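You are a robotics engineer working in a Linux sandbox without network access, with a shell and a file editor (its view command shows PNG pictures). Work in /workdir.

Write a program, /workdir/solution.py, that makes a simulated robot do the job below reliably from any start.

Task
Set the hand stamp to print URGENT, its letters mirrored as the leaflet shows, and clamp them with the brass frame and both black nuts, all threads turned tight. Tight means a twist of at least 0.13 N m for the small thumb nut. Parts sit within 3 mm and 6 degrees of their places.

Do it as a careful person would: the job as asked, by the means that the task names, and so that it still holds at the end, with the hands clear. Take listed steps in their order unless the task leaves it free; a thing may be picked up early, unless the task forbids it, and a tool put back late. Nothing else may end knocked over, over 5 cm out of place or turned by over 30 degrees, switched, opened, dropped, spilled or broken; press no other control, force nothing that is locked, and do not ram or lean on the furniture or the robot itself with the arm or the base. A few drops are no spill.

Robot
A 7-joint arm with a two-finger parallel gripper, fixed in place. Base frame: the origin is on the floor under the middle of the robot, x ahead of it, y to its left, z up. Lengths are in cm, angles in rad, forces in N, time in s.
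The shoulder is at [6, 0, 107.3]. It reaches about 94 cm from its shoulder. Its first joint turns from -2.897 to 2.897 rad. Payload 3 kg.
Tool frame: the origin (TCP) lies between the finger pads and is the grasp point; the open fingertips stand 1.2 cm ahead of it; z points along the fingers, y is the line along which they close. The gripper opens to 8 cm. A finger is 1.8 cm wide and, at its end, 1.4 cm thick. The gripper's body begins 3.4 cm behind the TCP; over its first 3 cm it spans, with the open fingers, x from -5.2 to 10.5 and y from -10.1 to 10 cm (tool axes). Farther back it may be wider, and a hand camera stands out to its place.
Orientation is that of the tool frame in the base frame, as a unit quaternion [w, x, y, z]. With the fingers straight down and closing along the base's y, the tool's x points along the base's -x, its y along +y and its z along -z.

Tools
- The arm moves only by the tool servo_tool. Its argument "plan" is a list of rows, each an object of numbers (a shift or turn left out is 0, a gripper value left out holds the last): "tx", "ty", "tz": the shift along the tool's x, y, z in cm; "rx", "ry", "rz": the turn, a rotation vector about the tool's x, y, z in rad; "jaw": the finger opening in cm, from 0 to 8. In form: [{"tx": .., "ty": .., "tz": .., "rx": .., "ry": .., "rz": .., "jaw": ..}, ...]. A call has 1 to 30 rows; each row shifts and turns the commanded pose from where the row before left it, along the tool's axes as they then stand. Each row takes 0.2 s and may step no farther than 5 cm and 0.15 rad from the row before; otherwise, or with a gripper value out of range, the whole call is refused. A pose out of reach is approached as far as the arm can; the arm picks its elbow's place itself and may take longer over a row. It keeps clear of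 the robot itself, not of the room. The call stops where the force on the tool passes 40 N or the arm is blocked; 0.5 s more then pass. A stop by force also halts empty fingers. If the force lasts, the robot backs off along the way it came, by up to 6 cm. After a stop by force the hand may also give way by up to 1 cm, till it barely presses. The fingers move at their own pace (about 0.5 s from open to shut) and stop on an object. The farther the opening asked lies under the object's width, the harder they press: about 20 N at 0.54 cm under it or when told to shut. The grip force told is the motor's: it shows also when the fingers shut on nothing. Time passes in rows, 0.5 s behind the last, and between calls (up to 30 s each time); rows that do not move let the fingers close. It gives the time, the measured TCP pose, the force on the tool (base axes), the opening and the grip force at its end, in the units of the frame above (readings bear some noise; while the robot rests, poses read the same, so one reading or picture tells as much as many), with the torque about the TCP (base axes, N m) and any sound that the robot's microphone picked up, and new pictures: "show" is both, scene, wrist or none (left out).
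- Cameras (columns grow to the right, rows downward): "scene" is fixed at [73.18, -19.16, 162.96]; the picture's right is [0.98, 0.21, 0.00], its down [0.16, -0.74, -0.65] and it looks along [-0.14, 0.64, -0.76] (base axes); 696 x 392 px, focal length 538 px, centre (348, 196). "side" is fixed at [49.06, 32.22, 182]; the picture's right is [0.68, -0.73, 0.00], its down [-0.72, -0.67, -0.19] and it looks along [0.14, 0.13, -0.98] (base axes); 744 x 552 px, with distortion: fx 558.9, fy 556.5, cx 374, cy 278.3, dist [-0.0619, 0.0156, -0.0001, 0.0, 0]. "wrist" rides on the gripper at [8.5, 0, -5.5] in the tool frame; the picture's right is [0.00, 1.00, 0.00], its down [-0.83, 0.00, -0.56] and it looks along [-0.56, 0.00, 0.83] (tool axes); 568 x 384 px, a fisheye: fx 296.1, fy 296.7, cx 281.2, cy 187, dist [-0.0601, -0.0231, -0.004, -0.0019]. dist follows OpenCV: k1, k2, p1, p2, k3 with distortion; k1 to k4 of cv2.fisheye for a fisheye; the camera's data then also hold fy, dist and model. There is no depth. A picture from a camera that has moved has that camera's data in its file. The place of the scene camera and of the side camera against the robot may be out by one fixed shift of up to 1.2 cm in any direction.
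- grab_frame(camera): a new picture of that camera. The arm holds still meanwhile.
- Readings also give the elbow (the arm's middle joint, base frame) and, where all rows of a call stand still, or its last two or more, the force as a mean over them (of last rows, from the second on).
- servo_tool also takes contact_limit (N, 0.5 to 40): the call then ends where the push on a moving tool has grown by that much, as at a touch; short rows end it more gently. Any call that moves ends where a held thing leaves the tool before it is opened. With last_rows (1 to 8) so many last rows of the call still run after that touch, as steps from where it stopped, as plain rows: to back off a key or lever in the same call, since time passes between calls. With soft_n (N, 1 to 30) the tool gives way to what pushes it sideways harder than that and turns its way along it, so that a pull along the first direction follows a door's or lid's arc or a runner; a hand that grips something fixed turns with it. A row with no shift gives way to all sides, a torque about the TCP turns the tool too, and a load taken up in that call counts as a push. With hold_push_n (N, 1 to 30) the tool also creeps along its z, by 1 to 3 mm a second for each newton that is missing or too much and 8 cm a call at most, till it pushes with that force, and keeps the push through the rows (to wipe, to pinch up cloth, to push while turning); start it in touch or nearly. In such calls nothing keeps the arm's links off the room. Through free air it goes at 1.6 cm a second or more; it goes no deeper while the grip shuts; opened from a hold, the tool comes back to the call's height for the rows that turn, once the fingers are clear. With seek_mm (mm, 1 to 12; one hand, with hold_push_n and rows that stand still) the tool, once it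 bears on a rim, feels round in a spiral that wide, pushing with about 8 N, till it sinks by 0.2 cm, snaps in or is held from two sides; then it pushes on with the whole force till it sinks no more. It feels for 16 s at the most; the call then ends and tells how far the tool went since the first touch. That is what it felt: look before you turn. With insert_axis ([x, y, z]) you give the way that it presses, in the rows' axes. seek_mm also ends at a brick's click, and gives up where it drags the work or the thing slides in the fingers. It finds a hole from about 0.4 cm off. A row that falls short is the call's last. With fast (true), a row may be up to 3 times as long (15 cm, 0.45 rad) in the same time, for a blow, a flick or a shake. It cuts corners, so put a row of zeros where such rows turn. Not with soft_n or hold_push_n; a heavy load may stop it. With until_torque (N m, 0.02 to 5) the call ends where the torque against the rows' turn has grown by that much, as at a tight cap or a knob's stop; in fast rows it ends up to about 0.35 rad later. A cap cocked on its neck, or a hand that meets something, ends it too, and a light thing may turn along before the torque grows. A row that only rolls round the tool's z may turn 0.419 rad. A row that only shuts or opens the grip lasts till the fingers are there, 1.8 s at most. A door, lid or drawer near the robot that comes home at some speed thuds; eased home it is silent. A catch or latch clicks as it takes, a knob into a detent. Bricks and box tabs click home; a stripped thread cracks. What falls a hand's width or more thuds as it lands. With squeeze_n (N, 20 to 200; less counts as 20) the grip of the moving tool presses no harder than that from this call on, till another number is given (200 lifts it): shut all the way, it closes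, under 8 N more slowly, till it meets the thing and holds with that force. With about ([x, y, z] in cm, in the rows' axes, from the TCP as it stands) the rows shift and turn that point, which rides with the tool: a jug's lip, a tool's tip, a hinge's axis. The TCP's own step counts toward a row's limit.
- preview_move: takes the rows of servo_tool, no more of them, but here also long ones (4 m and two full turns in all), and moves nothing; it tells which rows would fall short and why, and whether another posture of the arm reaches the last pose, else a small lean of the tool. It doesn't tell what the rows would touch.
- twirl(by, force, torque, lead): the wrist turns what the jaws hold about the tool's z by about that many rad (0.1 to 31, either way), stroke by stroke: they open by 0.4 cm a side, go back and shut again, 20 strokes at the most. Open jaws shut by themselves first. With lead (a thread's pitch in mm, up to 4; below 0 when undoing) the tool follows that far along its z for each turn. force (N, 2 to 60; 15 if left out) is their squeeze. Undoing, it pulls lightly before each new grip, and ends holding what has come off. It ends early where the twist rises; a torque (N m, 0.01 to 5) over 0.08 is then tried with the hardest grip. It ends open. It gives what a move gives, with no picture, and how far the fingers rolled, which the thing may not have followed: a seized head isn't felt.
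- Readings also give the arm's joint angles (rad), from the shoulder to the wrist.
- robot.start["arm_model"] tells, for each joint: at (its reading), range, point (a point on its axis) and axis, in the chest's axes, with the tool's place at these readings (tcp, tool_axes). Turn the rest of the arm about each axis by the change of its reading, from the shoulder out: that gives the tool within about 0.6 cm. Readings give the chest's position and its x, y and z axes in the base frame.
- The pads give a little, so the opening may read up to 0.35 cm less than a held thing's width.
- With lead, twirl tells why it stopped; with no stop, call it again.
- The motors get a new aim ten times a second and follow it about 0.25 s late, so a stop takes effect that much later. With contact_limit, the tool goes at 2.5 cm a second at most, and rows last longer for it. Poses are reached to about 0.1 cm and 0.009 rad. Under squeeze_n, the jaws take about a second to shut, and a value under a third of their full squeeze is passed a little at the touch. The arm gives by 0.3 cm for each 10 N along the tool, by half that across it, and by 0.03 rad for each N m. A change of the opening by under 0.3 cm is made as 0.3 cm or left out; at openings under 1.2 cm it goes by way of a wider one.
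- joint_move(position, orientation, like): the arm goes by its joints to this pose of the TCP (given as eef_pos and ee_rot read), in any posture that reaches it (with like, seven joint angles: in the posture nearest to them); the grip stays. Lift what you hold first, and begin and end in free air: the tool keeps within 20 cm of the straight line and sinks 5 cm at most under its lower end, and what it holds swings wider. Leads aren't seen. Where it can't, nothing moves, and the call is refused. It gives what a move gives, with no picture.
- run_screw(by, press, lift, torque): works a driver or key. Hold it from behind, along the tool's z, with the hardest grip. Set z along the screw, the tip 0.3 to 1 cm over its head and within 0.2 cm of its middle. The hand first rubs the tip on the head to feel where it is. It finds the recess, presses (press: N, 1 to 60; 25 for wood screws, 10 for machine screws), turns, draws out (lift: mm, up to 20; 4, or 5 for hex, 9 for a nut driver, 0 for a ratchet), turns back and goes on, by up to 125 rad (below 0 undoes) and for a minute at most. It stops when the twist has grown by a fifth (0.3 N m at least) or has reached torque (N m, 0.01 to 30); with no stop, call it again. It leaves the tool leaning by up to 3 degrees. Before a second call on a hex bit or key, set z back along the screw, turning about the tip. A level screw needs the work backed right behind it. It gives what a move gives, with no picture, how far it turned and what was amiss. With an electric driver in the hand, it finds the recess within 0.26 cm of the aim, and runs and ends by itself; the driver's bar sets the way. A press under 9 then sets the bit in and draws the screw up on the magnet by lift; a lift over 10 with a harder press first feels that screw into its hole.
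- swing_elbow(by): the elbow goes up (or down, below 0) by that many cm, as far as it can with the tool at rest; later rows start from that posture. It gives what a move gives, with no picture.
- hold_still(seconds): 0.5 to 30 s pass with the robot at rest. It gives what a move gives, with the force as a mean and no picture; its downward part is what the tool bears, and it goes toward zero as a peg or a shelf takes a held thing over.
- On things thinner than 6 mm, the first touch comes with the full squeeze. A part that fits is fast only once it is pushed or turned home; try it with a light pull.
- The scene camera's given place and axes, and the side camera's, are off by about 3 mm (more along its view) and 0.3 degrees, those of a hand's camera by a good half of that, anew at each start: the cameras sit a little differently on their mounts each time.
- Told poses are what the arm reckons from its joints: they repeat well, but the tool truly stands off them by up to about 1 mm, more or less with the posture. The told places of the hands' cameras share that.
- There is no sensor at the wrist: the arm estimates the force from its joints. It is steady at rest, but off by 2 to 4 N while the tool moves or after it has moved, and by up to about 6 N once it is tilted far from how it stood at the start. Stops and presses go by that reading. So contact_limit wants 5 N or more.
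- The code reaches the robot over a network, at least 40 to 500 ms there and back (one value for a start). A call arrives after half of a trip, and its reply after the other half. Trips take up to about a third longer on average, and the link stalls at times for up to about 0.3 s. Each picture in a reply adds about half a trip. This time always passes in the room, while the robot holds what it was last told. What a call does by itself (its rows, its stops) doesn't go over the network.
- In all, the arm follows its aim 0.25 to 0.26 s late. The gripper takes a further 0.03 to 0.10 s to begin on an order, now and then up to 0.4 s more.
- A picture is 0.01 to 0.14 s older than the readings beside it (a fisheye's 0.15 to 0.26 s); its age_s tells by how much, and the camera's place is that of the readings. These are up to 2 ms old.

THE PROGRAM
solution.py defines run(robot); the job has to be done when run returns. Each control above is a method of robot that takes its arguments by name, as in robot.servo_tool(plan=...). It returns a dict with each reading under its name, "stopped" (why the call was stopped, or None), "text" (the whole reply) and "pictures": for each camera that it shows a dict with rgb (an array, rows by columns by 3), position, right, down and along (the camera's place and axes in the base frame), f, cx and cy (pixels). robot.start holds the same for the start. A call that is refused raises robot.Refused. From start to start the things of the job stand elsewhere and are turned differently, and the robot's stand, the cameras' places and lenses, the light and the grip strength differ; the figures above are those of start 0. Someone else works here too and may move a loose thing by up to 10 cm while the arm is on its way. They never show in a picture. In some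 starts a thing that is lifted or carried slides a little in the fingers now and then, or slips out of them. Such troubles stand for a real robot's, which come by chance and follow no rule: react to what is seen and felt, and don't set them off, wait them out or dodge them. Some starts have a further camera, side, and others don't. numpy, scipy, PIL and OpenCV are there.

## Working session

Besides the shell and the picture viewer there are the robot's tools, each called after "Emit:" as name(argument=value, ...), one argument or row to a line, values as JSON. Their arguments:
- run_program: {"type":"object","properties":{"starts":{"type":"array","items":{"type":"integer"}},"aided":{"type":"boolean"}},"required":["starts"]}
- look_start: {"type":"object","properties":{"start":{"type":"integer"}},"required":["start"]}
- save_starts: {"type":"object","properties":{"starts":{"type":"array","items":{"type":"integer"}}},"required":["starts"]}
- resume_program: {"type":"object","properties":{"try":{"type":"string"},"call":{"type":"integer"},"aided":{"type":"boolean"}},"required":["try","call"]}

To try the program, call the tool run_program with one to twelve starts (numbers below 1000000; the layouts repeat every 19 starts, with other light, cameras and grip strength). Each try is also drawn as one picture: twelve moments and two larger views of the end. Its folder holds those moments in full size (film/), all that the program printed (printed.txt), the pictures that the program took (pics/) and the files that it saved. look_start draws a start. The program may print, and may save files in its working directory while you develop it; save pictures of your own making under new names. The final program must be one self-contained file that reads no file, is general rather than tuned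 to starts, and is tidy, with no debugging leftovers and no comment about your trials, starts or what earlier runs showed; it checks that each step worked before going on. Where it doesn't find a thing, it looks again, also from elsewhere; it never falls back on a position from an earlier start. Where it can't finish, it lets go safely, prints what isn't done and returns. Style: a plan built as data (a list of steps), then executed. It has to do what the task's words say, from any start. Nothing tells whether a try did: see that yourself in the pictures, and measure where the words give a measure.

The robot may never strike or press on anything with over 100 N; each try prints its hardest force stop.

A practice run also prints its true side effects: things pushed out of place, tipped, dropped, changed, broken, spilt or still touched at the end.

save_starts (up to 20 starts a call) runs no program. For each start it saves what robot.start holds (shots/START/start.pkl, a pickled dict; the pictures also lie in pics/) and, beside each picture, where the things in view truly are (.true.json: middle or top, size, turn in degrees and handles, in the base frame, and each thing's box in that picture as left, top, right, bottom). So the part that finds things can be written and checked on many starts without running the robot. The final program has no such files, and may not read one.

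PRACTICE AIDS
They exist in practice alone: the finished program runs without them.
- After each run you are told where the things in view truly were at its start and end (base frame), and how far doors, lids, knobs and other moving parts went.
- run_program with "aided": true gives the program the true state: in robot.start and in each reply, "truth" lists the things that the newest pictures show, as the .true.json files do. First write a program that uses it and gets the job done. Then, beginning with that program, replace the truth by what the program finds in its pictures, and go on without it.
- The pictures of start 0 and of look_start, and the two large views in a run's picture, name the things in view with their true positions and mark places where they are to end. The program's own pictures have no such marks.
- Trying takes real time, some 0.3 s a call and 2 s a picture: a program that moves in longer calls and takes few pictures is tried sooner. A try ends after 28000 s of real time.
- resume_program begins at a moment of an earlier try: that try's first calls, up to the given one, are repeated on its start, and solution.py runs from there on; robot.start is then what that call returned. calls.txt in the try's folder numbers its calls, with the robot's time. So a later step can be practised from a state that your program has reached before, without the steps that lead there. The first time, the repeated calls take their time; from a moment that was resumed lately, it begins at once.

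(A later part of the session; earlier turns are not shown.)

Emit:
resume_program(
  try="037_start71",
  call=150,
  aided=true,
)

```text
start 71: the program ran to its end; ended at 526 s after 119 calls; force stops 0; side effects: none; picture: runs/039_start71/film.png
truly, at the start (base frame, cm): letter u block middle [40.2, 49.4, 75.2], turned -45.0 degrees; letter r block middle [48.9, 55.3, 75.2], turned 110.0 degrees; letter g block middle [53.8, 46.2, 75.2], turned 75.0 degrees; letter e block middle [58.4, 22.7, 75.2], turned -180.0 degrees; letter n block middle [57.1, 61.0, 75.2], turned 104.0 degrees; letter t block middle [46.5, 45.8, 75.2], turned -80.0 degrees; brass frame middle [67.2, 26.8, 75.6], turned -49.0 degrees; small thumb nut middle [48.1, 31.0, 74.5], turned -11.0 degrees; small thumb nut middle [67.2, 12.7, 74.5], turned 39.0 degrees; letter f block middle [44.4, 38.3, 75.2], turned -39.0 degrees; letter c block middle [53.8, 39.5, 75.2], turned -49.0 degrees; stamp holder middle [69.3, 43.1, 79.5], turned -45.0 degrees; frame rest middle [67.2, 26.8, 74.7], turned -49.0 degrees; red tape gun middle [37.1, 63.1, 76.9], turned 55.0 degrees
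truly, at the end (base frame, cm): letter u block middle [72.3, 40.0, 82.6], turned -45.0 degrees; letter r block middle [71.1, 41.3, 82.6], turned -45.0 degrees; letter g block middle [69.8, 42.6, 82.6], turned -45.0 degrees; letter e block middle [68.6, 43.8, 82.6], turned -45.0 degrees; letter n block middle [67.4, 45.0, 82.6], turned 135.0 degrees; letter t block middle [66.1, 46.3, 82.6], turned -45.0 degrees; brass frame middle [69.2, 43.1, 82.4], turned -45.0 degrees; small thumb nut middle [74.9, 37.5, 83.1], turned -41.0 degrees; small thumb nut middle [67.2, 12.7, 74.5], turned 39.0 degrees; stamp holder middle [69.3, 43.2, 79.5], turned -45.0 degrees; frame rest middle [67.2, 26.8, 74.7], turned -49.0 degrees; sender label middle [92.3, 20.4, 80.5], turned 45.0 degrees; letter c block middle [53.8, 39.5, 75.2], turned -49.0 degrees; stamp leaflet middle [79.5, 65.8, 87.3], turned -36.0 degrees; green seal middle [95.9, 16.0, 80.6], turned -45.0 degrees; sticker feeder middle [98.3, 18.3, 77.2], turned -45.0 degrees
truly, parts that move: white carton right bottom flap turns from 90 (shut) to 0 (open) degrees: -0 at the start, -0 to -0 on the way, -0 at the end; white carton right wall turns from 90 (shut) to 0 (open) degrees: 2 at the start, 2 to 2 on the way, 2 at the end; white carton right top flap turns from 90 (shut) to 0 (open) degrees: -0 at the start, -0 to -0 on the way, -0 at the end
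lay on the brass frame: stopped in row 4: the held thing left the tool; the commanded pose is now the measured one
lay on the brass frame: stopped in row 4: the held thing left the tool; the commanded pose is now the measured one
The nut stands still in the hardest grip and bears 0.22 N m.
The stamp is set to URGENT and clamped.
t 525.9 calls 107 cpu 11
```

```bash
cd /workdir && cat src/10_geom.py src/20_view.py src/25_calib.py src/30_arm.py
```

```text
import copy
import functools
import itertools
from dataclasses import dataclass

import cv2
import numpy as np
from scipy import ndimage
from scipy.spatial.transform import Rotation

DEG = np.pi / 180


class Trouble(Exception):
    """A step did not work out."""


# ---------------------------------------------------------------- poses

def pose(shift=(0, 0, 0), turn=(0, 0, 0)):
    """A 4 x 4 pose from a shift and a rotation vector."""
    T = np.eye(4)
    T[:3, :3] = cv2.Rodrigues(np.array(turn, float))[0]
    T[:3, 3] = shift
    return T


def at(x=0.0, y=0.0, z=0.0, yaw=0.0):
    return pose((x, y, z), (0, 0, yaw))


def raised(T, by):
    return at(z=by) @ T


def inv(T):
    return np.linalg.inv(T)


def put(T, points):
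    return np.asarray(points, float) @ T[:3, :3].T + T[:3, 3]


def turn_of(T):
    return Rotation.from_matrix(T[:3, :3]).as_rotvec()


def yaw_of(T):
    return np.arctan2(T[1, 0], T[0, 0])


def tilt_of(T):
    return np.arccos(np.clip(T[2, 2], -1, 1))


def apart(A, B):
    return np.linalg.norm(A[:3, 3] - B[:3, 3])


def level(T, z):
    """The pose set upright at height z."""
    return at(T[0, 3], T[1, 3], z, yaw_of(T))


def wrap(angle):
    return (angle + np.pi) % (2 * np.pi) - np.pi


class Box:
    """A box, given by its spans along the axes of a pose."""

    def __init__(self, xs, ys, zs, T=np.eye(4)):
        spans = np.array([xs, ys, zs], float)
        self.half = np.abs(spans[:, 1] - spans[:, 0]) / 2
        self.T = T @ pose(spans.mean(1))

    def moved(self, T):
        return Box(*np.outer(self.half, (-1, 1)), T @ self.T)

    def grown(self, by):
        return Box(*np.outer(self.half + by, (-1, 1)), self.T)

    def local(self, points):
        return (points - self.T[:3, 3]) @ self.T[:3, :3]

    def distance(self, points):
        out = np.abs(self.local(points)) - self.half
        return np.linalg.norm(np.maximum(out, 0), axis=-1) + np.minimum(out.max(-1), 0)

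    def skin(self, step):
        """Points all over the box."""
        axes = [np.linspace(-h, h, int(np.ceil(2 * h / step)) + 1) for h in self.half]
        grid = np.stack(np.meshgrid(*axes), -1).reshape(-1, 3)
        return put(self.T, grid[(np.abs(grid) > self.half - 1e-6).any(1)])

    def hides(self, eye, points):
        """Which points the box hides from the eye."""
        a = self.local(eye)
        d = self.local(points) - a + 1e-9
        t0, t1 = (-self.half - a) / d, (self.half - a) / d
        enter, leave = np.minimum(t0, t1).max(-1), np.maximum(t0, t1).min(-1)
        return (enter < leave) & (leave > 0) & (enter < 0.995)


# ---------------------------------------------------------------- the hand

TIP = 1.2
DOWN = pose(turn=(0, np.pi, 0))
MOUNT = pose((8.5, 0, -5.5), (0, -0.5976, 0)) @ at(yaw=np.pi / 2)
HAND = [Box((-2.6, 2.6), (-10.1, 10.1), (-11, -3.4)), Box((-5.3, -2.6), (-1.7, 1.7), (-9, -3.9))]
STALK = [Box((2.6, 10.6), (-1.8, 1.8), (-11, -3.9)), Box((-6, 6), (-9, 9), (-24, -11))]


def fingers(gap):
    """The two fingers as boxes in the tool frame."""
    boxes = []
    for side in (-1, 1):
        y = side * (gap / 2 + np.array([0, 1.4, 0.7, 2.1, 2.7]))
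        boxes += [Box((-0.9, 0.9), y[[0, 1]], (-0.75, TIP)),
                  Box((-1.0, 1.0), y[[2, 3]], (-1.6, -0.75)),
                  Box((-1.05, 1.05), y[[2, 4]], (-3.4, -1.6))]
    return boxes


# ---------------------------------------------------------------- pictures

TONES = {
    'grey': lambda r, g, b: (r + g + b) / 3,
    'blue': lambda r, g, b: b,
    'red': lambda r, g, b: 200 * (r - g) / (r + g + 10),
    'brass': lambda r, g, b: 400 * (g - 0.6 * r - 0.4 * b) / (r + g + 10),
    'pale': lambda r, g, b: 200 * (3 * g - 2.2 * r - 0.8 * b) / (r + g + 10),
    'wood': lambda r, g, b: 200 * (r - b) / (r + b + 40),
    'warm': lambda r, g, b: 2 * r - b,
}


class View:
    """A picture of the hand's fisheye camera, with what hides the scene from it."""

    def __init__(self, picture, eye, blockers=()):
        self.rgb = picture['rgb'].astype(np.float32)
        self.focal = np.array([picture['f'], picture['fy']])
        self.centre = np.array([picture['cx'], picture['cy']])
        self.lens = np.r_[picture['dist'][::-1], 1]
        self.eye = eye
        self.place = eye[:3, 3]
        self.blockers = list(blockers)
        self.tones = {}

    def behind(self, boxes):
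        """The same picture with more things in the way."""
        view = copy.copy(self)
        view.blockers = self.blockers + list(boxes)
        return view

    def tone(self, name):
        if name not in self.tones:
            self.tones[name] = TONES[name](*np.moveaxis(self.rgb, 2, 0))
        return self.tones[name]

    def over_table(self, name):
        """A tone, counted from the level that it has on the table's wood."""
        wood = self.tone('wood')[::4, ::4]
        low, high = np.percentile(wood, (65, 85))
        return self.tone(name) - np.median(self.tone(name)[::4, ::4][(wood >= low) & (wood <= high)])

    def project(self, points):
        q = (points - self.place) @ self.eye[:3, :3]
        r = np.hypot(q[..., 0], q[..., 1]) + 1e-9
        angle = np.minimum(np.arctan2(r, q[..., 2]), 1.3)
        return self.centre + self.focal * q[..., :2] * (angle * np.polyval(self.lens, angle ** 2) / r)[..., None]

    def on_plane(self, pixels, z):
        """Where the pixels' rays meet the level plane at height z."""
        q = (np.asarray(pixels, float) - self.centre) / self.focal
        r = np.linalg.norm(q, axis=-1, keepdims=True) + 1e-9
        angle = r
        for _ in range(8):
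            angle = r / np.polyval(self.lens, np.minimum(angle, 1.3) ** 2)
        rays = np.concatenate([q / r * np.sin(angle), np.cos(angle)], -1) @ self.eye[:3, :3].T
        return self.place + rays * (z - self.place[2]) / np.minimum(rays[..., 2:], -0.05)

    def sees(self, points, margin=4):
        uv = self.project(points)
        seen = (uv > margin).all(-1) & (uv < np.array(self.rgb.shape[1::-1]) - margin).all(-1)
        seen &= np.linalg.norm(uv - self.centre, axis=-1) < 280 - margin
        for box in self.blockers:
            seen &= ~box.hides(self.place, points)
        return seen

    def sample(self, tone, uv):
        return ndimage.map_coordinates(self.tone(tone), [uv[..., 1], uv[..., 0]], order=1, mode='nearest')


def grid(T, half_x, half_y, step):
    """Points on the xy plane of a pose; rows run along its y."""
    x, y = (np.arange(-round(h / step), round(h / step) + 1) * step for h in (half_x, half_y))
    x, y = np.meshgrid(x, y)
    return put(T, np.stack([x, y, 0 * x], -1))


class Outline:
    """Edges of a flat face that stands out in one tone, anticlockwise round it.

    With a wall, the face is the top of a prism that shows in the same tone all over."""

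    def __init__(self, loops, z, tone, sign=1, wall=0.0, step=0.25, trim=0.15):
        self.loops = [np.array(loop, float) for loop in loops]
        self.z, self.tone, self.sign, self.wall = z, tone, sign, wall
        points, along = [], []
        for loop in self.loops:
            for a, b in zip(loop, np.roll(loop, -1, 0)):
                length = np.linalg.norm(b - a)
                count = int(max(length - 2 * trim, 0) / step) + 1
                for s in length / 2 + (np.arange(count) - (count - 1) / 2) * step:
                    points.append([*(a + (b - a) * s / length), z])
                    along.append([*(b - a) / length, 0])
        self.points, self.along = np.array(points), np.array(along)
        self.out = np.cross(self.along, [0, 0, 1])
        self.mask = np.zeros((400, 400), np.uint8)
        cv2.fillPoly(self.mask, [np.int32(np.round(loop * 100 + 200)) for loop in self.loops], 1)

    def covers(self, points, eye):
        """Whether the prism is seen from the eye (own frame) in line with these points."""
        covered = np.zeros(points.shape[:-1], bool)
        for z in np.linspace(self.z - self.wall, self.z, 4):
            q = eye[:2] + (points - eye)[..., :2] * (z - eye[2]) / (points[..., 2:] - eye[2])
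            q = np.clip(np.round(q * 100 + 200), 0, 399).astype(int)
            covered |= self.mask[q[..., 1], q[..., 0]] > 0
        return covered

    def visible(self, eye):
        """The points of the silhouette, seen from the eye (own frame), and which of them count."""
        points = self.points.copy()
        if not self.wall:
            return points, np.full(len(points), eye[2] > self.z)
        points[((eye - points) * self.out).sum(1) > 0, 2] -= self.wall
        clear = ~self.covers(points + 0.03 * self.out, eye) & ~self.covers(points + 0.1 * self.out, eye)
        return points, clear & (eye[2] > self.z)


def rectangle(x, y):
    return [(-x, -y), (x, -y), (x, y), (-x, y)]


def circle(radius, x=0.0, count=16):
    """The polygon whose sides touch the circle."""
    a = np.arange(count) * 2 * np.pi / count
    return np.c_[np.cos(a), np.sin(a)] * radius / np.cos(np.pi / count) + (x, 0)


def find_edges(view, tone, sign, points, along, out, reach):
    """For each model point, the steepest fall of the tone across its edge, within reach pixels."""
    uv = view.project(points)
    tangent = view.project(points + 0.01 * along) - uv
    normal = tangent[:, ::-1] * [1, -1] / (np.linalg.norm(tangent, axis=1, keepdims=True) + 1e-12)
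    normal *= np.sign(((view.project(points + 0.01 * out) - uv) * normal).sum(1, keepdims=True))
    s = np.arange(-reach - 2, reach + 2.01, 0.25)
    slope = 4 * ndimage.gaussian_filter1d(view.sample(tone, uv[:, None] + s[:, None] * normal[:, None]), 3, order=1)
    slope = -sign * slope if sign else np.abs(slope)
    k = np.argmax((slope * (1 - 0.4 * (s / reach) ** 2))[:, 8:-8], 1) + 8
    i = np.arange(len(k))
    for _ in range(2):
        k = np.clip(k + np.argmax([slope[i, k - 1], slope[i, k] + 1e-6, slope[i, k + 1]], 0) - 1, 7, len(s) - 8)
    a, b, c = slope[i, k - 1], slope[i, k], slope[i, k + 1]
    offset = s[k] + 0.25 * np.clip((a - c) / (2 * (a - 2 * b + c) - 1e-9), -1, 1)
    return uv + offset[:, None] * normal, normal, np.where((b >= a) & (b >= c), b, 0)


def solve(residuals, spread, start=None, rounds=4):
    """Robust least squares on pixel residuals, with each unknown held near 0 by its spread."""
    spread = np.asarray(spread, float)
    free = np.flatnonzero(spread)
    x = np.zeros(len(spread)) if start is None else start.copy()
    r = residuals(x)
    J = np.array([(residuals(x + 1e-4 * np.eye(len(x))[k]) - r) / 1e-4 for k in free]).T
    for _ in range(rounds):
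        weight = 1 / (1 + (r / max(0.3, 1.5 * np.median(np.abs(r)))) ** 2)
        prior = 1 / spread[free] ** 2
        step = np.linalg.solve((J.T * weight) @ J + np.diag(prior), -(J.T * weight) @ r - prior * x[free])
        x[free] += step
        r = r + J @ step
    return x, r


FLAT = (1, 1, 0, 0, 0, 0.3)
RAISED = (1, 1, 0.5, 0, 0, 0.3)
FREE = (1, 1, 0.5, 0.2, 0.2, 0.3)


def fit(outlines, guess, views, spread=FLAT, reaches=(5, 3, 2, 2), floor=4):
    """Moves a model from its guessed pose onto the edges in the views.

    The spread tells how far each of its own six axes may give. Returns the pose and the share of
    the visible edge points that agree with it."""
    x, share = np.zeros(7), 0.0
    T = guess
    for reach in reaches:
        found, expected = [], 0
        for view, line in itertools.product(views, outlines):
            points, ok = line.visible(put(inv(T), view.place))
            ok = ok & view.sees(put(T, points))
            if not ok.any():
                continue
            expected += ok.sum()
            uv, normal, strength = find_edges(view, line.tone, line.sign, put(T, points[ok]),
                                              line.along[ok] @ T[:3, :3].T, line.out[ok] @ T[:3, :3].T, reach)
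            good = strength > floor
            found.append((view, points[ok][good], uv[good], normal[good]))
        if sum(len(f[1]) for f in found) < 10:
            return T, 0.0

        def residuals(x):
            moved = guess @ pose(x[:3], x[3:6])
            return np.concatenate([((v.project(put(moved, p)) - uv) * n).sum(1) for v, p, uv, n in found]) + x[6]

        x, r = solve(residuals, (*spread, 0.3), x)
        T = guess @ pose(x[:3], x[3:6])
        share = (np.abs(r) < 0.8).sum() / expected
    return T, share


def find_mount(picture):
    """The hand camera's pose in the tool frame, from the borders of the wide open finger pads."""
    points, along, out = [], [], []
    for side, s in itertools.product((-1, 1), np.linspace(-0.6, 0.6, 12)):
        points += [(0.95, side * (4.885 - 0.017 * s), 0.3 + s), (s, side * 4.74, -0.645)]
        along += [(0, 0, 1), (1, 0, 0)]
        out += [(0, side, 0)] * 2
    points, along, out = (np.array(a, float) for a in (points, along, out))

    def view(x):
        return View(picture, pose(x[:3]) @ MOUNT @ pose(turn=x[3:]))

    x = np.zeros(6)
    for reach in (14, 8, 3, 2):
        uv, normal, strength = find_edges(view(x), 'grey', -1, points, along, out, reach)
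        good = strength > 4
        if good.sum() < 30:
            return None
        x, r = solve(lambda x: ((view(x).project(points) - uv) * normal).sum(1)[good], [1] * 3 + [0.003] * 3, x)
    return view(x).eye if np.percentile(np.abs(r), 80) < 0.7 else None


# ---------------------------------------------------------------- the arm

SHOULDER = np.array([6.0, 0.0, 107.3])


def bearing(point):
    return np.arctan2(point[1] - SHOULDER[1], point[0] - SHOULDER[0])


def stretch(T):
    """How far from the shoulder the wrist has to be for a tool pose."""
    flange = put(T, (0, 0, -20.7)) - SHOULDER
    along = flange @ T[:3, 2]
    return np.hypot(along, np.sqrt(flange @ flange - along ** 2) - 8.8)


def split(T):
    """A tool pose as place, twist and lean; the twist is counted as the last joint can take it."""
    R = (T @ DOWN)[:3, :3]
    axis = np.cross([0, 0, 1], R[2])
    lean = -axis / (np.linalg.norm(axis) + 1e-12) * np.arccos(np.clip(R[2, 2], -1, 1))
    twist = yaw_of(T @ DOWN @ pose(turn=-lean))
    middle = bearing(T[:3, 3]) + 45 * DEG
    return np.r_[T[:3, 3], middle + wrap(twist - middle), lean[:2]]


def join(v):
    return at(*v[:4]) @ pose(turn=(v[4], v[5], 0)) @ DOWN


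def twist_of(T):
    return split(T)[3]


def within_reach(T):
    return stretch(T) < 70.6 and abs(twist_of(T) - bearing(T[:3, 3]) - 45 * DEG) < 157 * DEG


def between(A, B, step=4.0, turn=0.13):
    """Tool poses from A (left out) to B, a row apart."""
    a, b = split(A), split(B)
    n = max(np.linalg.norm((b - a)[:3]) / step, np.linalg.norm((b - a)[3:]) * 1.1 / turn)
    return [join(a + (b - a) * s) for s in np.linspace(0, 1, int(n) + 2)[1:]]


def rows_through(start, steps):
    """The rows for a list of tool poses and finger openings, and the pose at their end."""
    rows = []
    for step in steps:
        if np.isscalar(step):
            rows.append({'jaw': float(step)})
        else:
            D = inv(start) @ step
            values = np.r_[D[:3, 3], turn_of(D)].round(6).tolist()
            rows.append(dict(zip(('tx', 'ty', 'tz', 'rx', 'ry', 'rz'), values)))
            start = step
    return rows, start


class Arm:
    """Moves the tool to poses in the base frame and keeps the newest readings."""

    def __init__(self, robot):
        self.robot = robot
        self.note(robot.start)
        self.aim = self.pose

    def note(self, reply):
        self.reply = reply
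        self.pose = pose(reply['eef_pos'], Rotation.from_quat(np.roll(reply['ee_rot'], -1)).as_rotvec())
        self.gap = reply['finger_gap']
        return reply

    def follow(self, steps, jaw=None, **options):
        """Runs through tool poses and finger openings; tells whether it got to the end."""
        for first in range(0, len(steps), 30):
            rows, end = rows_through(self.aim, steps[first:first + 30])
            if jaw is not None:
                rows[0]['jaw'], jaw = float(jaw), None
            reply = self.note(self.robot.servo_tool(plan=rows, **options))
            if reply['stopped'] or 'out of reach' in reply['text']:
                self.aim = self.pose
                return False
            self.aim = end
        return True

    def move(self, *poses, step=4.0, **options):
        """Goes through the poses in straight lines, pausing at each."""
        path = []
        for A, B in zip((self.aim, *poses), poses):
            path += between(A, B, step) + [B]
        return self.follow(path, **options)

    def settle(self, T, **options):
        """Goes to a pose and corrects the aim until the tool reads it closely."""
        arrived = self.move(T, **options)
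        for _ in range(3):
            miss = inv(self.pose) @ T
            off = np.linalg.norm(miss[:3, 3])
            if not arrived or off > 0.35 or (off < 0.04 and np.linalg.norm(turn_of(miss)) < 0.005):
                break
            arrived = self.move(self.aim @ miss, **options)
        return arrived

    def take_up_drift(self):
        """Relative rows add up small errors: draws the reckoned aim toward the measured pose."""
        self.aim = join((split(self.aim) + split(self.pose)) / 2)

    def jaws(self, opening):
        self.follow([opening, self.aim, self.aim])

    def picture(self):
        self.follow([self.aim], show='wrist')
        self.take_up_drift()
        return self.reply['pictures']['wrist']

    def reaches(self, *poses):
        path = []
        for A, B in zip((self.aim, *poses), poses):
            path += between(A, B, 25, 0.9)
        return 'fall short' not in self.robot.preview_move(plan=rows_through(self.aim, path)[0])['text']
```

```bash
cd /workdir && cat src/35_parts.py src/40_find.py
```

```text
# ---------------------------------------------------------------- the things of the job

# The blocks' widths and the corners of their raised, mirrored letters (x, y in 0.1 mm).
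LETTERS = {
    'U': (1.8, [[-77, 75, -77, -17, -70, -39, -51, -60, -17, -73, 17, -73, 51, -60, 70, -39, 77, -17, 77, 75,
                 49, 75, 49, -19, 38, -34, 16, -45, -16, -45, -38, -34, -49, -19, -49, 75]]),
    'R': (1.7, [[72, 74, -11, 74, -40, 68, -64, 50, -72, 26, -61, 2, -33, -16, -19, -14, -71, -74, -37, -74,
                 13, -19, 44, -19, 44, -74, 72, -74], [44, 46, 44, 9, -18, 9, -47, 27, -19, 46]]),
    'G': (1.9, [[-82, 8, -81, -30, -64, -54, -30, -72, 12, -74, 51, -62, 76, -36, 82, 5, 74, 40, 46, 65, 6, 75,
                 -35, 70, -70, 49, -53, 29, -19, 46, 17, 46, 45, 33, 54, 12, 51, -27, 26, -44, -11, -47,
                 -38, -37, -48, -22, -3, -20, -3, 8]]),
    'E': (1.5, [[-61, 75, -61, 47, 32, 47, 32, 17, -46, 17, -46, -11, 32, -11, 32, -47, -61, -47, -61, -75,
                 61, -75, 61, 75]]),
    'N': (2.0, [[-86, 74, -86, -74, -62, -74, 59, 36, 59, -74, 86, -74, 86, 74, 62, 74, -59, -36, -59, 74]]),
    'T': (1.6, [[-67, 75, -67, 47, -14, 47, -14, -75, 14, -75, 14, 47, 67, 47, 67, 75]]),
    'F': (1.4, [[-55, 75, -55, 47, 28, 47, 28, 15, -41, 15, -41, -13, 28, -13, 28, -75, 55, -75, 55, 75]]),
    'C': (1.8, [[-55, -58, -20, -73, 15, -73, 48, -58, 68, -32, 71, 4, 66, 36, 42, 62, 7, 75, -30, 72, -67, 48,
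                 -49, 32, -14, 49, 21, 44, 41, 27, 44, -1, 40, -28, 18, -44, -11, -48, -34, -41]]),
}
WORD = 'URGENT'

# The holder's frame lies in the middle of its top face, x to the right and y away from the robot.
TABLE = 74.0
HOLDER_HEIGHT = 8.2
CHANNEL_END, CHANNEL_DEPTH = 5.3, 0.8
STUD_X, STUD_HEIGHT = 7.95, 1.2
FRAME_THICKNESS, NUT_HEIGHT = 0.4, 1.0
NUT_LEVELS = (FRAME_THICKNESS, STUD_HEIGHT - 0.35, 1.6)     # on the frame, a stud's tip or the letters
HOLDER_FACE = Outline([rectangle(9.3, 1.8)], 0, 'blue')
STAND = [Box((-9.3, 9.3), (-1.8, 1.8), (-0.6, 0)),
         Box((-10.4, 10.4), (-2.9, 2.9), (-HOLDER_HEIGHT, -0.6)),
         Box((-12.3, 12.3), (-1.5, 1.5), (-HOLDER_HEIGHT, -6.5))]
STAND += [Box((x - 0.2, x + 0.2), (-0.2, 0.2), (0, STUD_HEIGHT)) for x in (-STUD_X, STUD_X)]
LEAFLET_WIDTH, LEAFLET_HEIGHT, LEAFLET_LEAN = 42.0, 29.7, 26 * DEG

PAD = grid(pose((0, 0, 0.3), (np.pi / 2, 0, 0)), 0.9, 0.9, 0.05).reshape(-1, 3)


def pinch(point, bite, yaw, lean=0.0):
    """The tool pose whose pads reach down by bite below a point and are centred there (angles in degrees)."""
    T = at(yaw=yaw * DEG) @ pose(turn=(0, lean * DEG, 0)) @ DOWN
    pad = put(T, PAD)
    low = pad[:, 2].min()
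    middle = pad[pad[:, 2] < low + bite].mean(0)
    return pose(point - np.r_[middle[:2], low + bite]) @ T


PLAY = 1.2      # how much wider than a part the fingers open round it
TIPPING = 70 * DEG


@dataclass(eq=False)
class Grip:
    """A tool pose in a part's frame, with the part's width between the pads."""
    tool: np.ndarray
    width: float
    cost: float = 0.0
    across: bool = True     # the fingers close across the holder
    skew: tuple = (0, 0, 0)  # the turn that they give the part as they close

    def turned(self, P):
        """The pose that a part at P has once it is gripped."""
        return P @ pose(self.tool[:3, 3], self.skew) @ pose(-self.tool[:3, 3])

    @property
    def opening(self):
        return self.width + PLAY + min(1.0, 3 * np.linalg.norm(self.skew))


@dataclass(eq=False)
class Kind:
    """The make of a part; its frame lies in the middle of its underside."""
    name: str
    shape: list
    outlines: list
    turns: tuple            # the turns that leave it looking the same
    grips: list             # with which it can be fitted
    rough_grips: list       # with which it can only be moved on the table
    least_share: float = 0.4    # of its edges that must agree with a picture
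    spread: tuple = FLAT
    upright: 'Kind' = None  # what it is once it is stood up again, if it has fallen over

    def skin(self):
        return np.vstack([box.skin(0.4) for box in self.shape])

    def boxes(self, T):
        return [box.moved(T) for box in self.shape]


@dataclass(eq=False)
class Part:
    kind: Kind
    pose: np.ndarray
    fitted: bool = False
    seen_from: float = 0.0
    turns: float = 0.0      # that a nut has been given on its stud
    twists: tuple = ()      # that it has borne without turning
    upside_down: bool = False   # a nut looks the same either way up, but has its thread at one end only

    @property
    def twist(self):
        return np.mean(self.twists[-3:]) if self.twists else 0.0

    @property
    def tipping_grips(self):
        """The grips for turning the part toward upright; none if it is upright."""
        return self.kind.grips if self.kind.upright else NUT_TIPPING if self.upside_down else []


def rough_grips(top, bite, widths):
    """Grips from all sides on a small part; the skew ones turn it into line as they close."""
    grips = []
    for yaw, lean, skew, roll in itertools.product((0, 90, 180, 270), (0, 20, 40, -15), (0, -15, 15, -30, 30, 44), (0, -9, 9)):
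        turn = turn_of(at(yaw=(yaw + skew) * DEG) @ pose(turn=(roll * DEG, 0, 0)) @ at(yaw=-yaw * DEG))
        cost = max(lean / 40, -lean / 10) + abs(skew) / 15 + abs(roll) / 5
        grips.append(Grip(pinch((0, 0, top), bite, yaw, lean), widths[yaw % 180 == 0], cost, skew=turn))
    return grips


def tipping_grips(point, bite, width):
    """Grips from which the hand can tip a part by TIPPING so that its +x side comes up."""
    return [Grip(pinch(point, bite, yaw, lean), width) for yaw, lean in ((0, 45), (180, -25))]


def letter_block(letter):
    width, loops = LETTERS[letter]
    xs = (-width / 2, width / 2)
    shape = [Box(xs, (-1.2, 1.2), (0, 0.8)), Box(xs, (-0.9, 0.9), (0.8, 2.2)),
             Box((0.15 - width / 2, width / 2 - 0.15), (-0.75, 0.75), (2.2, 2.4))]
    glyph = Outline([np.reshape(loop, (-1, 2)) / 100 for loop in loops], 2.4, 'red', wall=0.2, step=0.1, trim=0.06)
    grips = [Grip(pinch((min(0, width - 1.85) / 2, 0, 2.2), 0.9, yaw), 1.8) for yaw in (0, 180)]
    grips += [Grip(pinch((0, 0, 2.2), 0.66, yaw, lean), width, 1 + lean / 30, False)
              for yaw, lean in ((90, 0), (-90, 0), (-90, 20), (-90, 35))]
    turns = (0, np.pi) if letter == 'N' else (0,)
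    return Kind(letter, shape, [glyph], turns, grips, rough_grips(2.2, 0.9, (width, 1.8)), 0.6)


def brass_frame():
    zs = (0, FRAME_THICKNESS)
    shape = [Box(side * np.array([5.3, 9.3]), (-1.8, 1.8), zs) for side in (-1, 1)]
    shape += [Box((-5.3, 5.3), side * np.array([0.93, 1.8]), zs) for side in (-1, 1)]
    loops = [rectangle(9.3, 1.8), rectangle(5.31, 0.93)[::-1]]
    loops += [circle(0.25, x, 8)[::-1] for x in (-STUD_X, STUD_X)]
    grips = [Grip(pinch((x, 0, FRAME_THICKNESS), 0.8, yaw), 3.6, abs(x) / 4) for x in (0, -2.5, 2.5) for yaw in (0, 180)]
    grips += [Grip(pinch((x, 0, FRAME_THICKNESS), bite, yaw, lean), 4.0, cost, False)
              for lean, bite, cost in ((34, 0.65, 2), (26, 0.56, 3)) for x in (-7.3, 7.3) for yaw in (-90, 90)]
    return Kind('frame', shape, [Outline(loops, FRAME_THICKNESS, 'brass')], (0, np.pi), grips, grips, 0.4, (1, 1, 0.3, 0.005, 0.01, 0.1))


def thumb_nut():
    shape = [Box((-1.07, 1.07), (-1.07, 1.07), (0, NUT_HEIGHT))]
    outlines = [Outline([circle(1.07, count=24)], NUT_HEIGHT, 'warm', -1, wall=NUT_HEIGHT),
                Outline([circle(0.27, count=12)], NUT_HEIGHT, 'blue', -1)]

    def grip(yaw, lean):
        return Grip(pinch((0, 0, NUT_HEIGHT), 0.72, yaw, lean), 2.14, max(lean / 30, -lean / 12))

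    grips = [grip(*angles) for angles in ((0, 0), (90, 0), (180, 0), (255, 25), (255, 33), (255, 45))]
    rough = [grip(0, lean) for lean in (0, 12, 25, 29, 33, 38, 45, -15, -21, -26)]
    return Kind('nut', shape, outlines, tuple(np.arange(24) * 15 * DEG), grips, rough, 0.45, (1, 1, 0, 0, 0, 0))


FRAME, NUT = brass_frame(), thumb_nut()
NUT_TIPPING = tipping_grips((0.25, 0, NUT_HEIGHT), 0.7, 2.14)
REST_HEIGHT = 1.4
REST_SHAPE = [Box(side * np.array([5.8, 7.1]), (-2.6, 2.6), (0, REST_HEIGHT)) for side in (-1, 1)]
FRAME_REST = Kind('rest', REST_SHAPE + [Box((-5.8, 5.8), (-0.6, 0.6), (0, 0.5))], [], (0,), [], [])
KINDS = {letter: letter_block(letter) for letter in LETTERS}


def fallen(kind, way, shape, tilt, yaw, grip_x, grip_width):
    """A part that has tipped over toward +x by tilt degrees; its grips are those for standing it up."""
    T = pose(turn=(0, tilt * DEG, 0)) @ at(yaw=yaw * DEG)
    points = put(T, np.vstack([box.skin(3) for box in shape]))
    low, high = points.min(0), points.max(0)
    length, width, height = high - low
    T = pose(-np.r_[(low + high)[:2] / 2, low[2]]) @ T
    bite = max(1.0, height - 0.7)
    grips = tipping_grips((grip_x, 0, height), bite, grip_width)
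    turns = (0, np.pi) if way == 'face' else (0,)
    return Kind(f'{kind.name} on its {way}', [box.moved(T) for box in shape], [], turns, grips,
                rough_grips(height, bite, (length, width)), upright=kind)


@functools.cache
def fallen_kinds(kind):
    """The ways in which a part can lie after a fall."""
    if kind is FRAME:
        return []
    if kind is NUT:
        disc = [Box((-1.0, 1.0), (-0.45, 0.45), (0, NUT_HEIGHT), at(yaw=k * np.pi / 4)) for k in range(4)]
        return [fallen(kind, 'rim', disc, 90, 0, 0.3, 2.14)]
    width = LETTERS[kind.name][0]
    return [fallen(kind, 'side', kind.shape, 90, 0, 0.7, 1.8),
            fallen(kind, 'back', kind.shape, 102, 90, 0.45, width),
            fallen(kind, 'face', kind.shape, 180, 90, 0.45, width)]


def home_of(letter):
    """A letter's pose in the holder's frame, with the row closed up to the right."""
    before = sum(LETTERS[other][0] for other in WORD[:WORD.index(letter)])
    return at(CHANNEL_END - before - LETTERS[letter][0] / 2, 0, -CHANNEL_DEPTH)


# ---------------------------------------------------------------- finding things

STENCIL_YAWS = np.arange(0, 360, 6) * DEG


def patches(mask, least):
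    """The pixels (x, y) of each connected patch of a mask."""
    labels, _ = ndimage.label(mask, np.ones((3, 3)))
    for k, (rows, cols) in enumerate(ndimage.find_objects(labels), 1):
        y, x = np.nonzero(labels[rows, cols] == k)
        if len(x) >= least:
            yield np.c_[x + cols.start, y + rows.start]


def spots(view, mask, z, radii, reach):
    """The middles of the mask's patches that have one of these radii on the level plane at z."""
    for pixels in patches(mask, 12):
        middle, radius = cv2.minEnclosingCircle(np.float32(view.on_plane(pixels, z)[:, :2]))
        point = np.array([*middle, z])
        ray = view.place - point
        near = np.linalg.norm(ray) < min(reach, 2 * ray[2])
        if near and radii[0] < radius < radii[1] and view.sees(grid(pose(point), 0.8, 0.8, 0.8)).all():
            yield point


def find_bars(view, tone, sign, z, span, window, count):
    """Likely poses of an 18.6 x 3.6 face at height z, with a window in it or none."""
    step = 0.3
    points = grid(at(*view.on_plane(view.centre - (0, 60), z)), span, span, step)
    image, seen = sign * view.sample(tone, view.project(points)), view.sees(points)
    image[~seen] = np.median(image[seen])
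    yaws, scores = np.arange(0, 180, 4) * DEG, []
    for yaw in yaws:
        x, y, _ = np.abs(np.moveaxis(grid(at(yaw=-yaw), 11, 11, step), 2, 0))
        face = (x < 9.3) & (y < 1.8) & ~(window & (x < 5.3) & (y < 0.9))
        round_it = (x < 10.5) & (y < 2.8) & ~face
        scores.append(cv2.filter2D(image, -1, face / face.sum() - round_it / round_it.sum()))
    best, which = np.max(scores, 0), np.argmax(scores, 0)
    for _ in range(count):
        cell = np.unravel_index(np.argmax(best), best.shape)
        yield at(*points[cell], yaws[which[cell]])
        best[np.linalg.norm(points - points[cell], axis=-1) < 6] = -np.inf


def find_holder(view):
    """The holder's pose, or None."""
    guesses = find_bars(view, 'wood', -1, TABLE + HOLDER_HEIGHT, 50, False, 4)
    fits = [fit([HOLDER_FACE], T, [view], FLAT, (8, 5, 3, 2)) for T in guesses]
    T, share = max(fits, key=lambda f: f[1])
    if share < 0.5:
        return None
    return T if T[:3, 1] @ (T[:3, 3] - SHOULDER) > 0 else T @ at(yaw=np.pi)


def find_frame(view, floor=TABLE):
    """The brass frame's pose, if it lies at a height or a little above; it may be cut off by the picture's edge."""
    for T in find_bars(view, 'brass', 1, floor + 1.5, 30, True, 2):
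        T, share = fit(FRAME.outlines, T @ at(z=-0.4), [view], (1, 1, 1, 0.03, 0.05, 0.1), (10, 6, 3, 2))
        if share > 0.5 and -0.6 < T[2, 3] - floor < 3:
            yield FRAME, T
            return


def is_whole(view, kind, T):
    return kind is not FRAME or view.sees(put(T, [(x, y, FRAME_THICKNESS) for x, y in rectangle(9.3, 1.8)])).sum() >= 3


def find_nuts(view, floor=TABLE, spread=NUT.spread):
    """The poses of the nuts that lie flat at a height."""
    dark = view.over_table('wood') < -26
    if floor > TABLE:
        dark &= view.over_table('grey') < -25
    for point in spots(view, dark, floor + NUT_HEIGHT, (0.8, 1.7), 34):
        T, share = fit(NUT.outlines, at(*point[:2], floor), [view], spread)
        shows_hole = fit(NUT.outlines[1:], T, [view], NUT.spread, (2,))[1] > 0.6
        if share > NUT.least_share and (shows_hole or floor > TABLE):
            yield NUT, T


def normalised(rows):
    rows = rows - rows.mean(-1, keepdims=True)
    return rows / (np.linalg.norm(rows, axis=-1, keepdims=True) + 1e-9)


@functools.cache
def stencils(kind):
    """A block's letter at each turn, as small pictures."""
    mask = cv2.GaussianBlur(np.float32(kind.outlines[0].mask), (0, 0), 10)
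    pictures = []
    for yaw in STENCIL_YAWS:
        x, y, _ = np.int32(np.moveaxis(grid(at(yaw=-yaw), 1.2, 1.2, 0.1), 2, 0) * 100 + 200).clip(0, 399)
        pictures.append(mask[y, x].ravel())
    return normalised(np.array(pictures))


def read_letter(view, point):
    """How well, by which block and in which pose the red shape at a point is matched."""
    image = view.sample('red', view.project(grid(pose(point), 1.7, 1.7, 0.1)))
    windows = normalised(np.lib.stride_tricks.sliding_window_view(image, (25, 25)).reshape(11, 11, -1))
    scores = np.array([windows @ stencils(kind).T for kind in KINDS.values()])
    which, row, col, k = np.unravel_index(np.argmax(scores), scores.shape)
    return scores.max(), list(KINDS.values())[which], pose(point) @ at((col - 5) * 0.1, (row - 5) * 0.1, -2.35, STENCIL_YAWS[k])


def find_letters(view, floor=TABLE, spread=FLAT):
    """The kinds and poses of the blocks that stand upright at a height."""
    for point in spots(view, view.over_table('red') > 22, floor + 2.35, (0.6, 1.5), 28):
        score, kind, T = read_letter(view, point)
        if score > (0.8 if spread is FLAT else 0.7):
            T, share = fit(kind.outlines, T, [view], spread, (4, 3, 2, 2))
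            if share > kind.least_share:
                yield kind, T


def likeness(view, kind, points):
    """How much more like a part than like the table the points look: up to 1, and down to -1 for red."""
    uv, seen = view.project(points), view.sees(points)
    if seen.sum() < 50:
        return np.zeros(seen.shape, np.float32)
    wood, pale = (tone - np.median(tone[seen]) for tone in (view.sample('wood', uv), view.sample('pale', uv)))
    return np.float32(seen * (np.clip(-wood / 40, 0, 1) if kind is NUT else np.clip(pale / 12, -1, 1) * (wood > -40)))


def silhouette(kind, T, eye, points):
    """What likeness would give for a fallen part at a pose."""
    hidden = [box.hides(eye, 2 * points - eye) for box in kind.boxes(T)]
    if kind.upright is NUT:
        return np.float32(np.any(hidden, 0))
    body = hidden[0] | hidden[1]
    faces_eye = kind.boxes(T)[2].local(eye)[2] > 0
    return np.float32(np.where(hidden[2] & (faces_eye | ~body), -0.6, body))


def match_fallen(view, kinds, point, yaws):
    """How well, by which way of lying and in which pose a fallen part explains what is seen over a point."""
    middle = point + (0, 0, 1.1)
    x, y, z = view.place - middle
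    points = grid(at(*middle, np.arctan2(y, x)) @ pose(turn=(0, np.arctan2(np.hypot(x, y), z), 0)), 3.0, 3.0, 0.1)
    image = cv2.GaussianBlur(likeness(view, kinds[0].upright, points), (0, 0), 0.8)
    matches = []
    for kind, yaw in itertools.product(kinds, yaws):
        stencil = cv2.GaussianBlur(silhouette(kind, at(*point, yaw), view.place, points[8:-8, 8:-8]), (0, 0), 0.8)
        _, score, _, (col, row) = cv2.minMaxLoc(cv2.matchTemplate(image, stencil, cv2.TM_CCOEFF_NORMED))
        matches.append((score, kind, yaw, points[row + 22, col + 22]))
    score, kind, yaw, seen = max(matches, key=lambda match: match[0])
    return score, kind, at(*view.on_plane(view.project(seen), middle[2])[:2], point[2], yaw)
```

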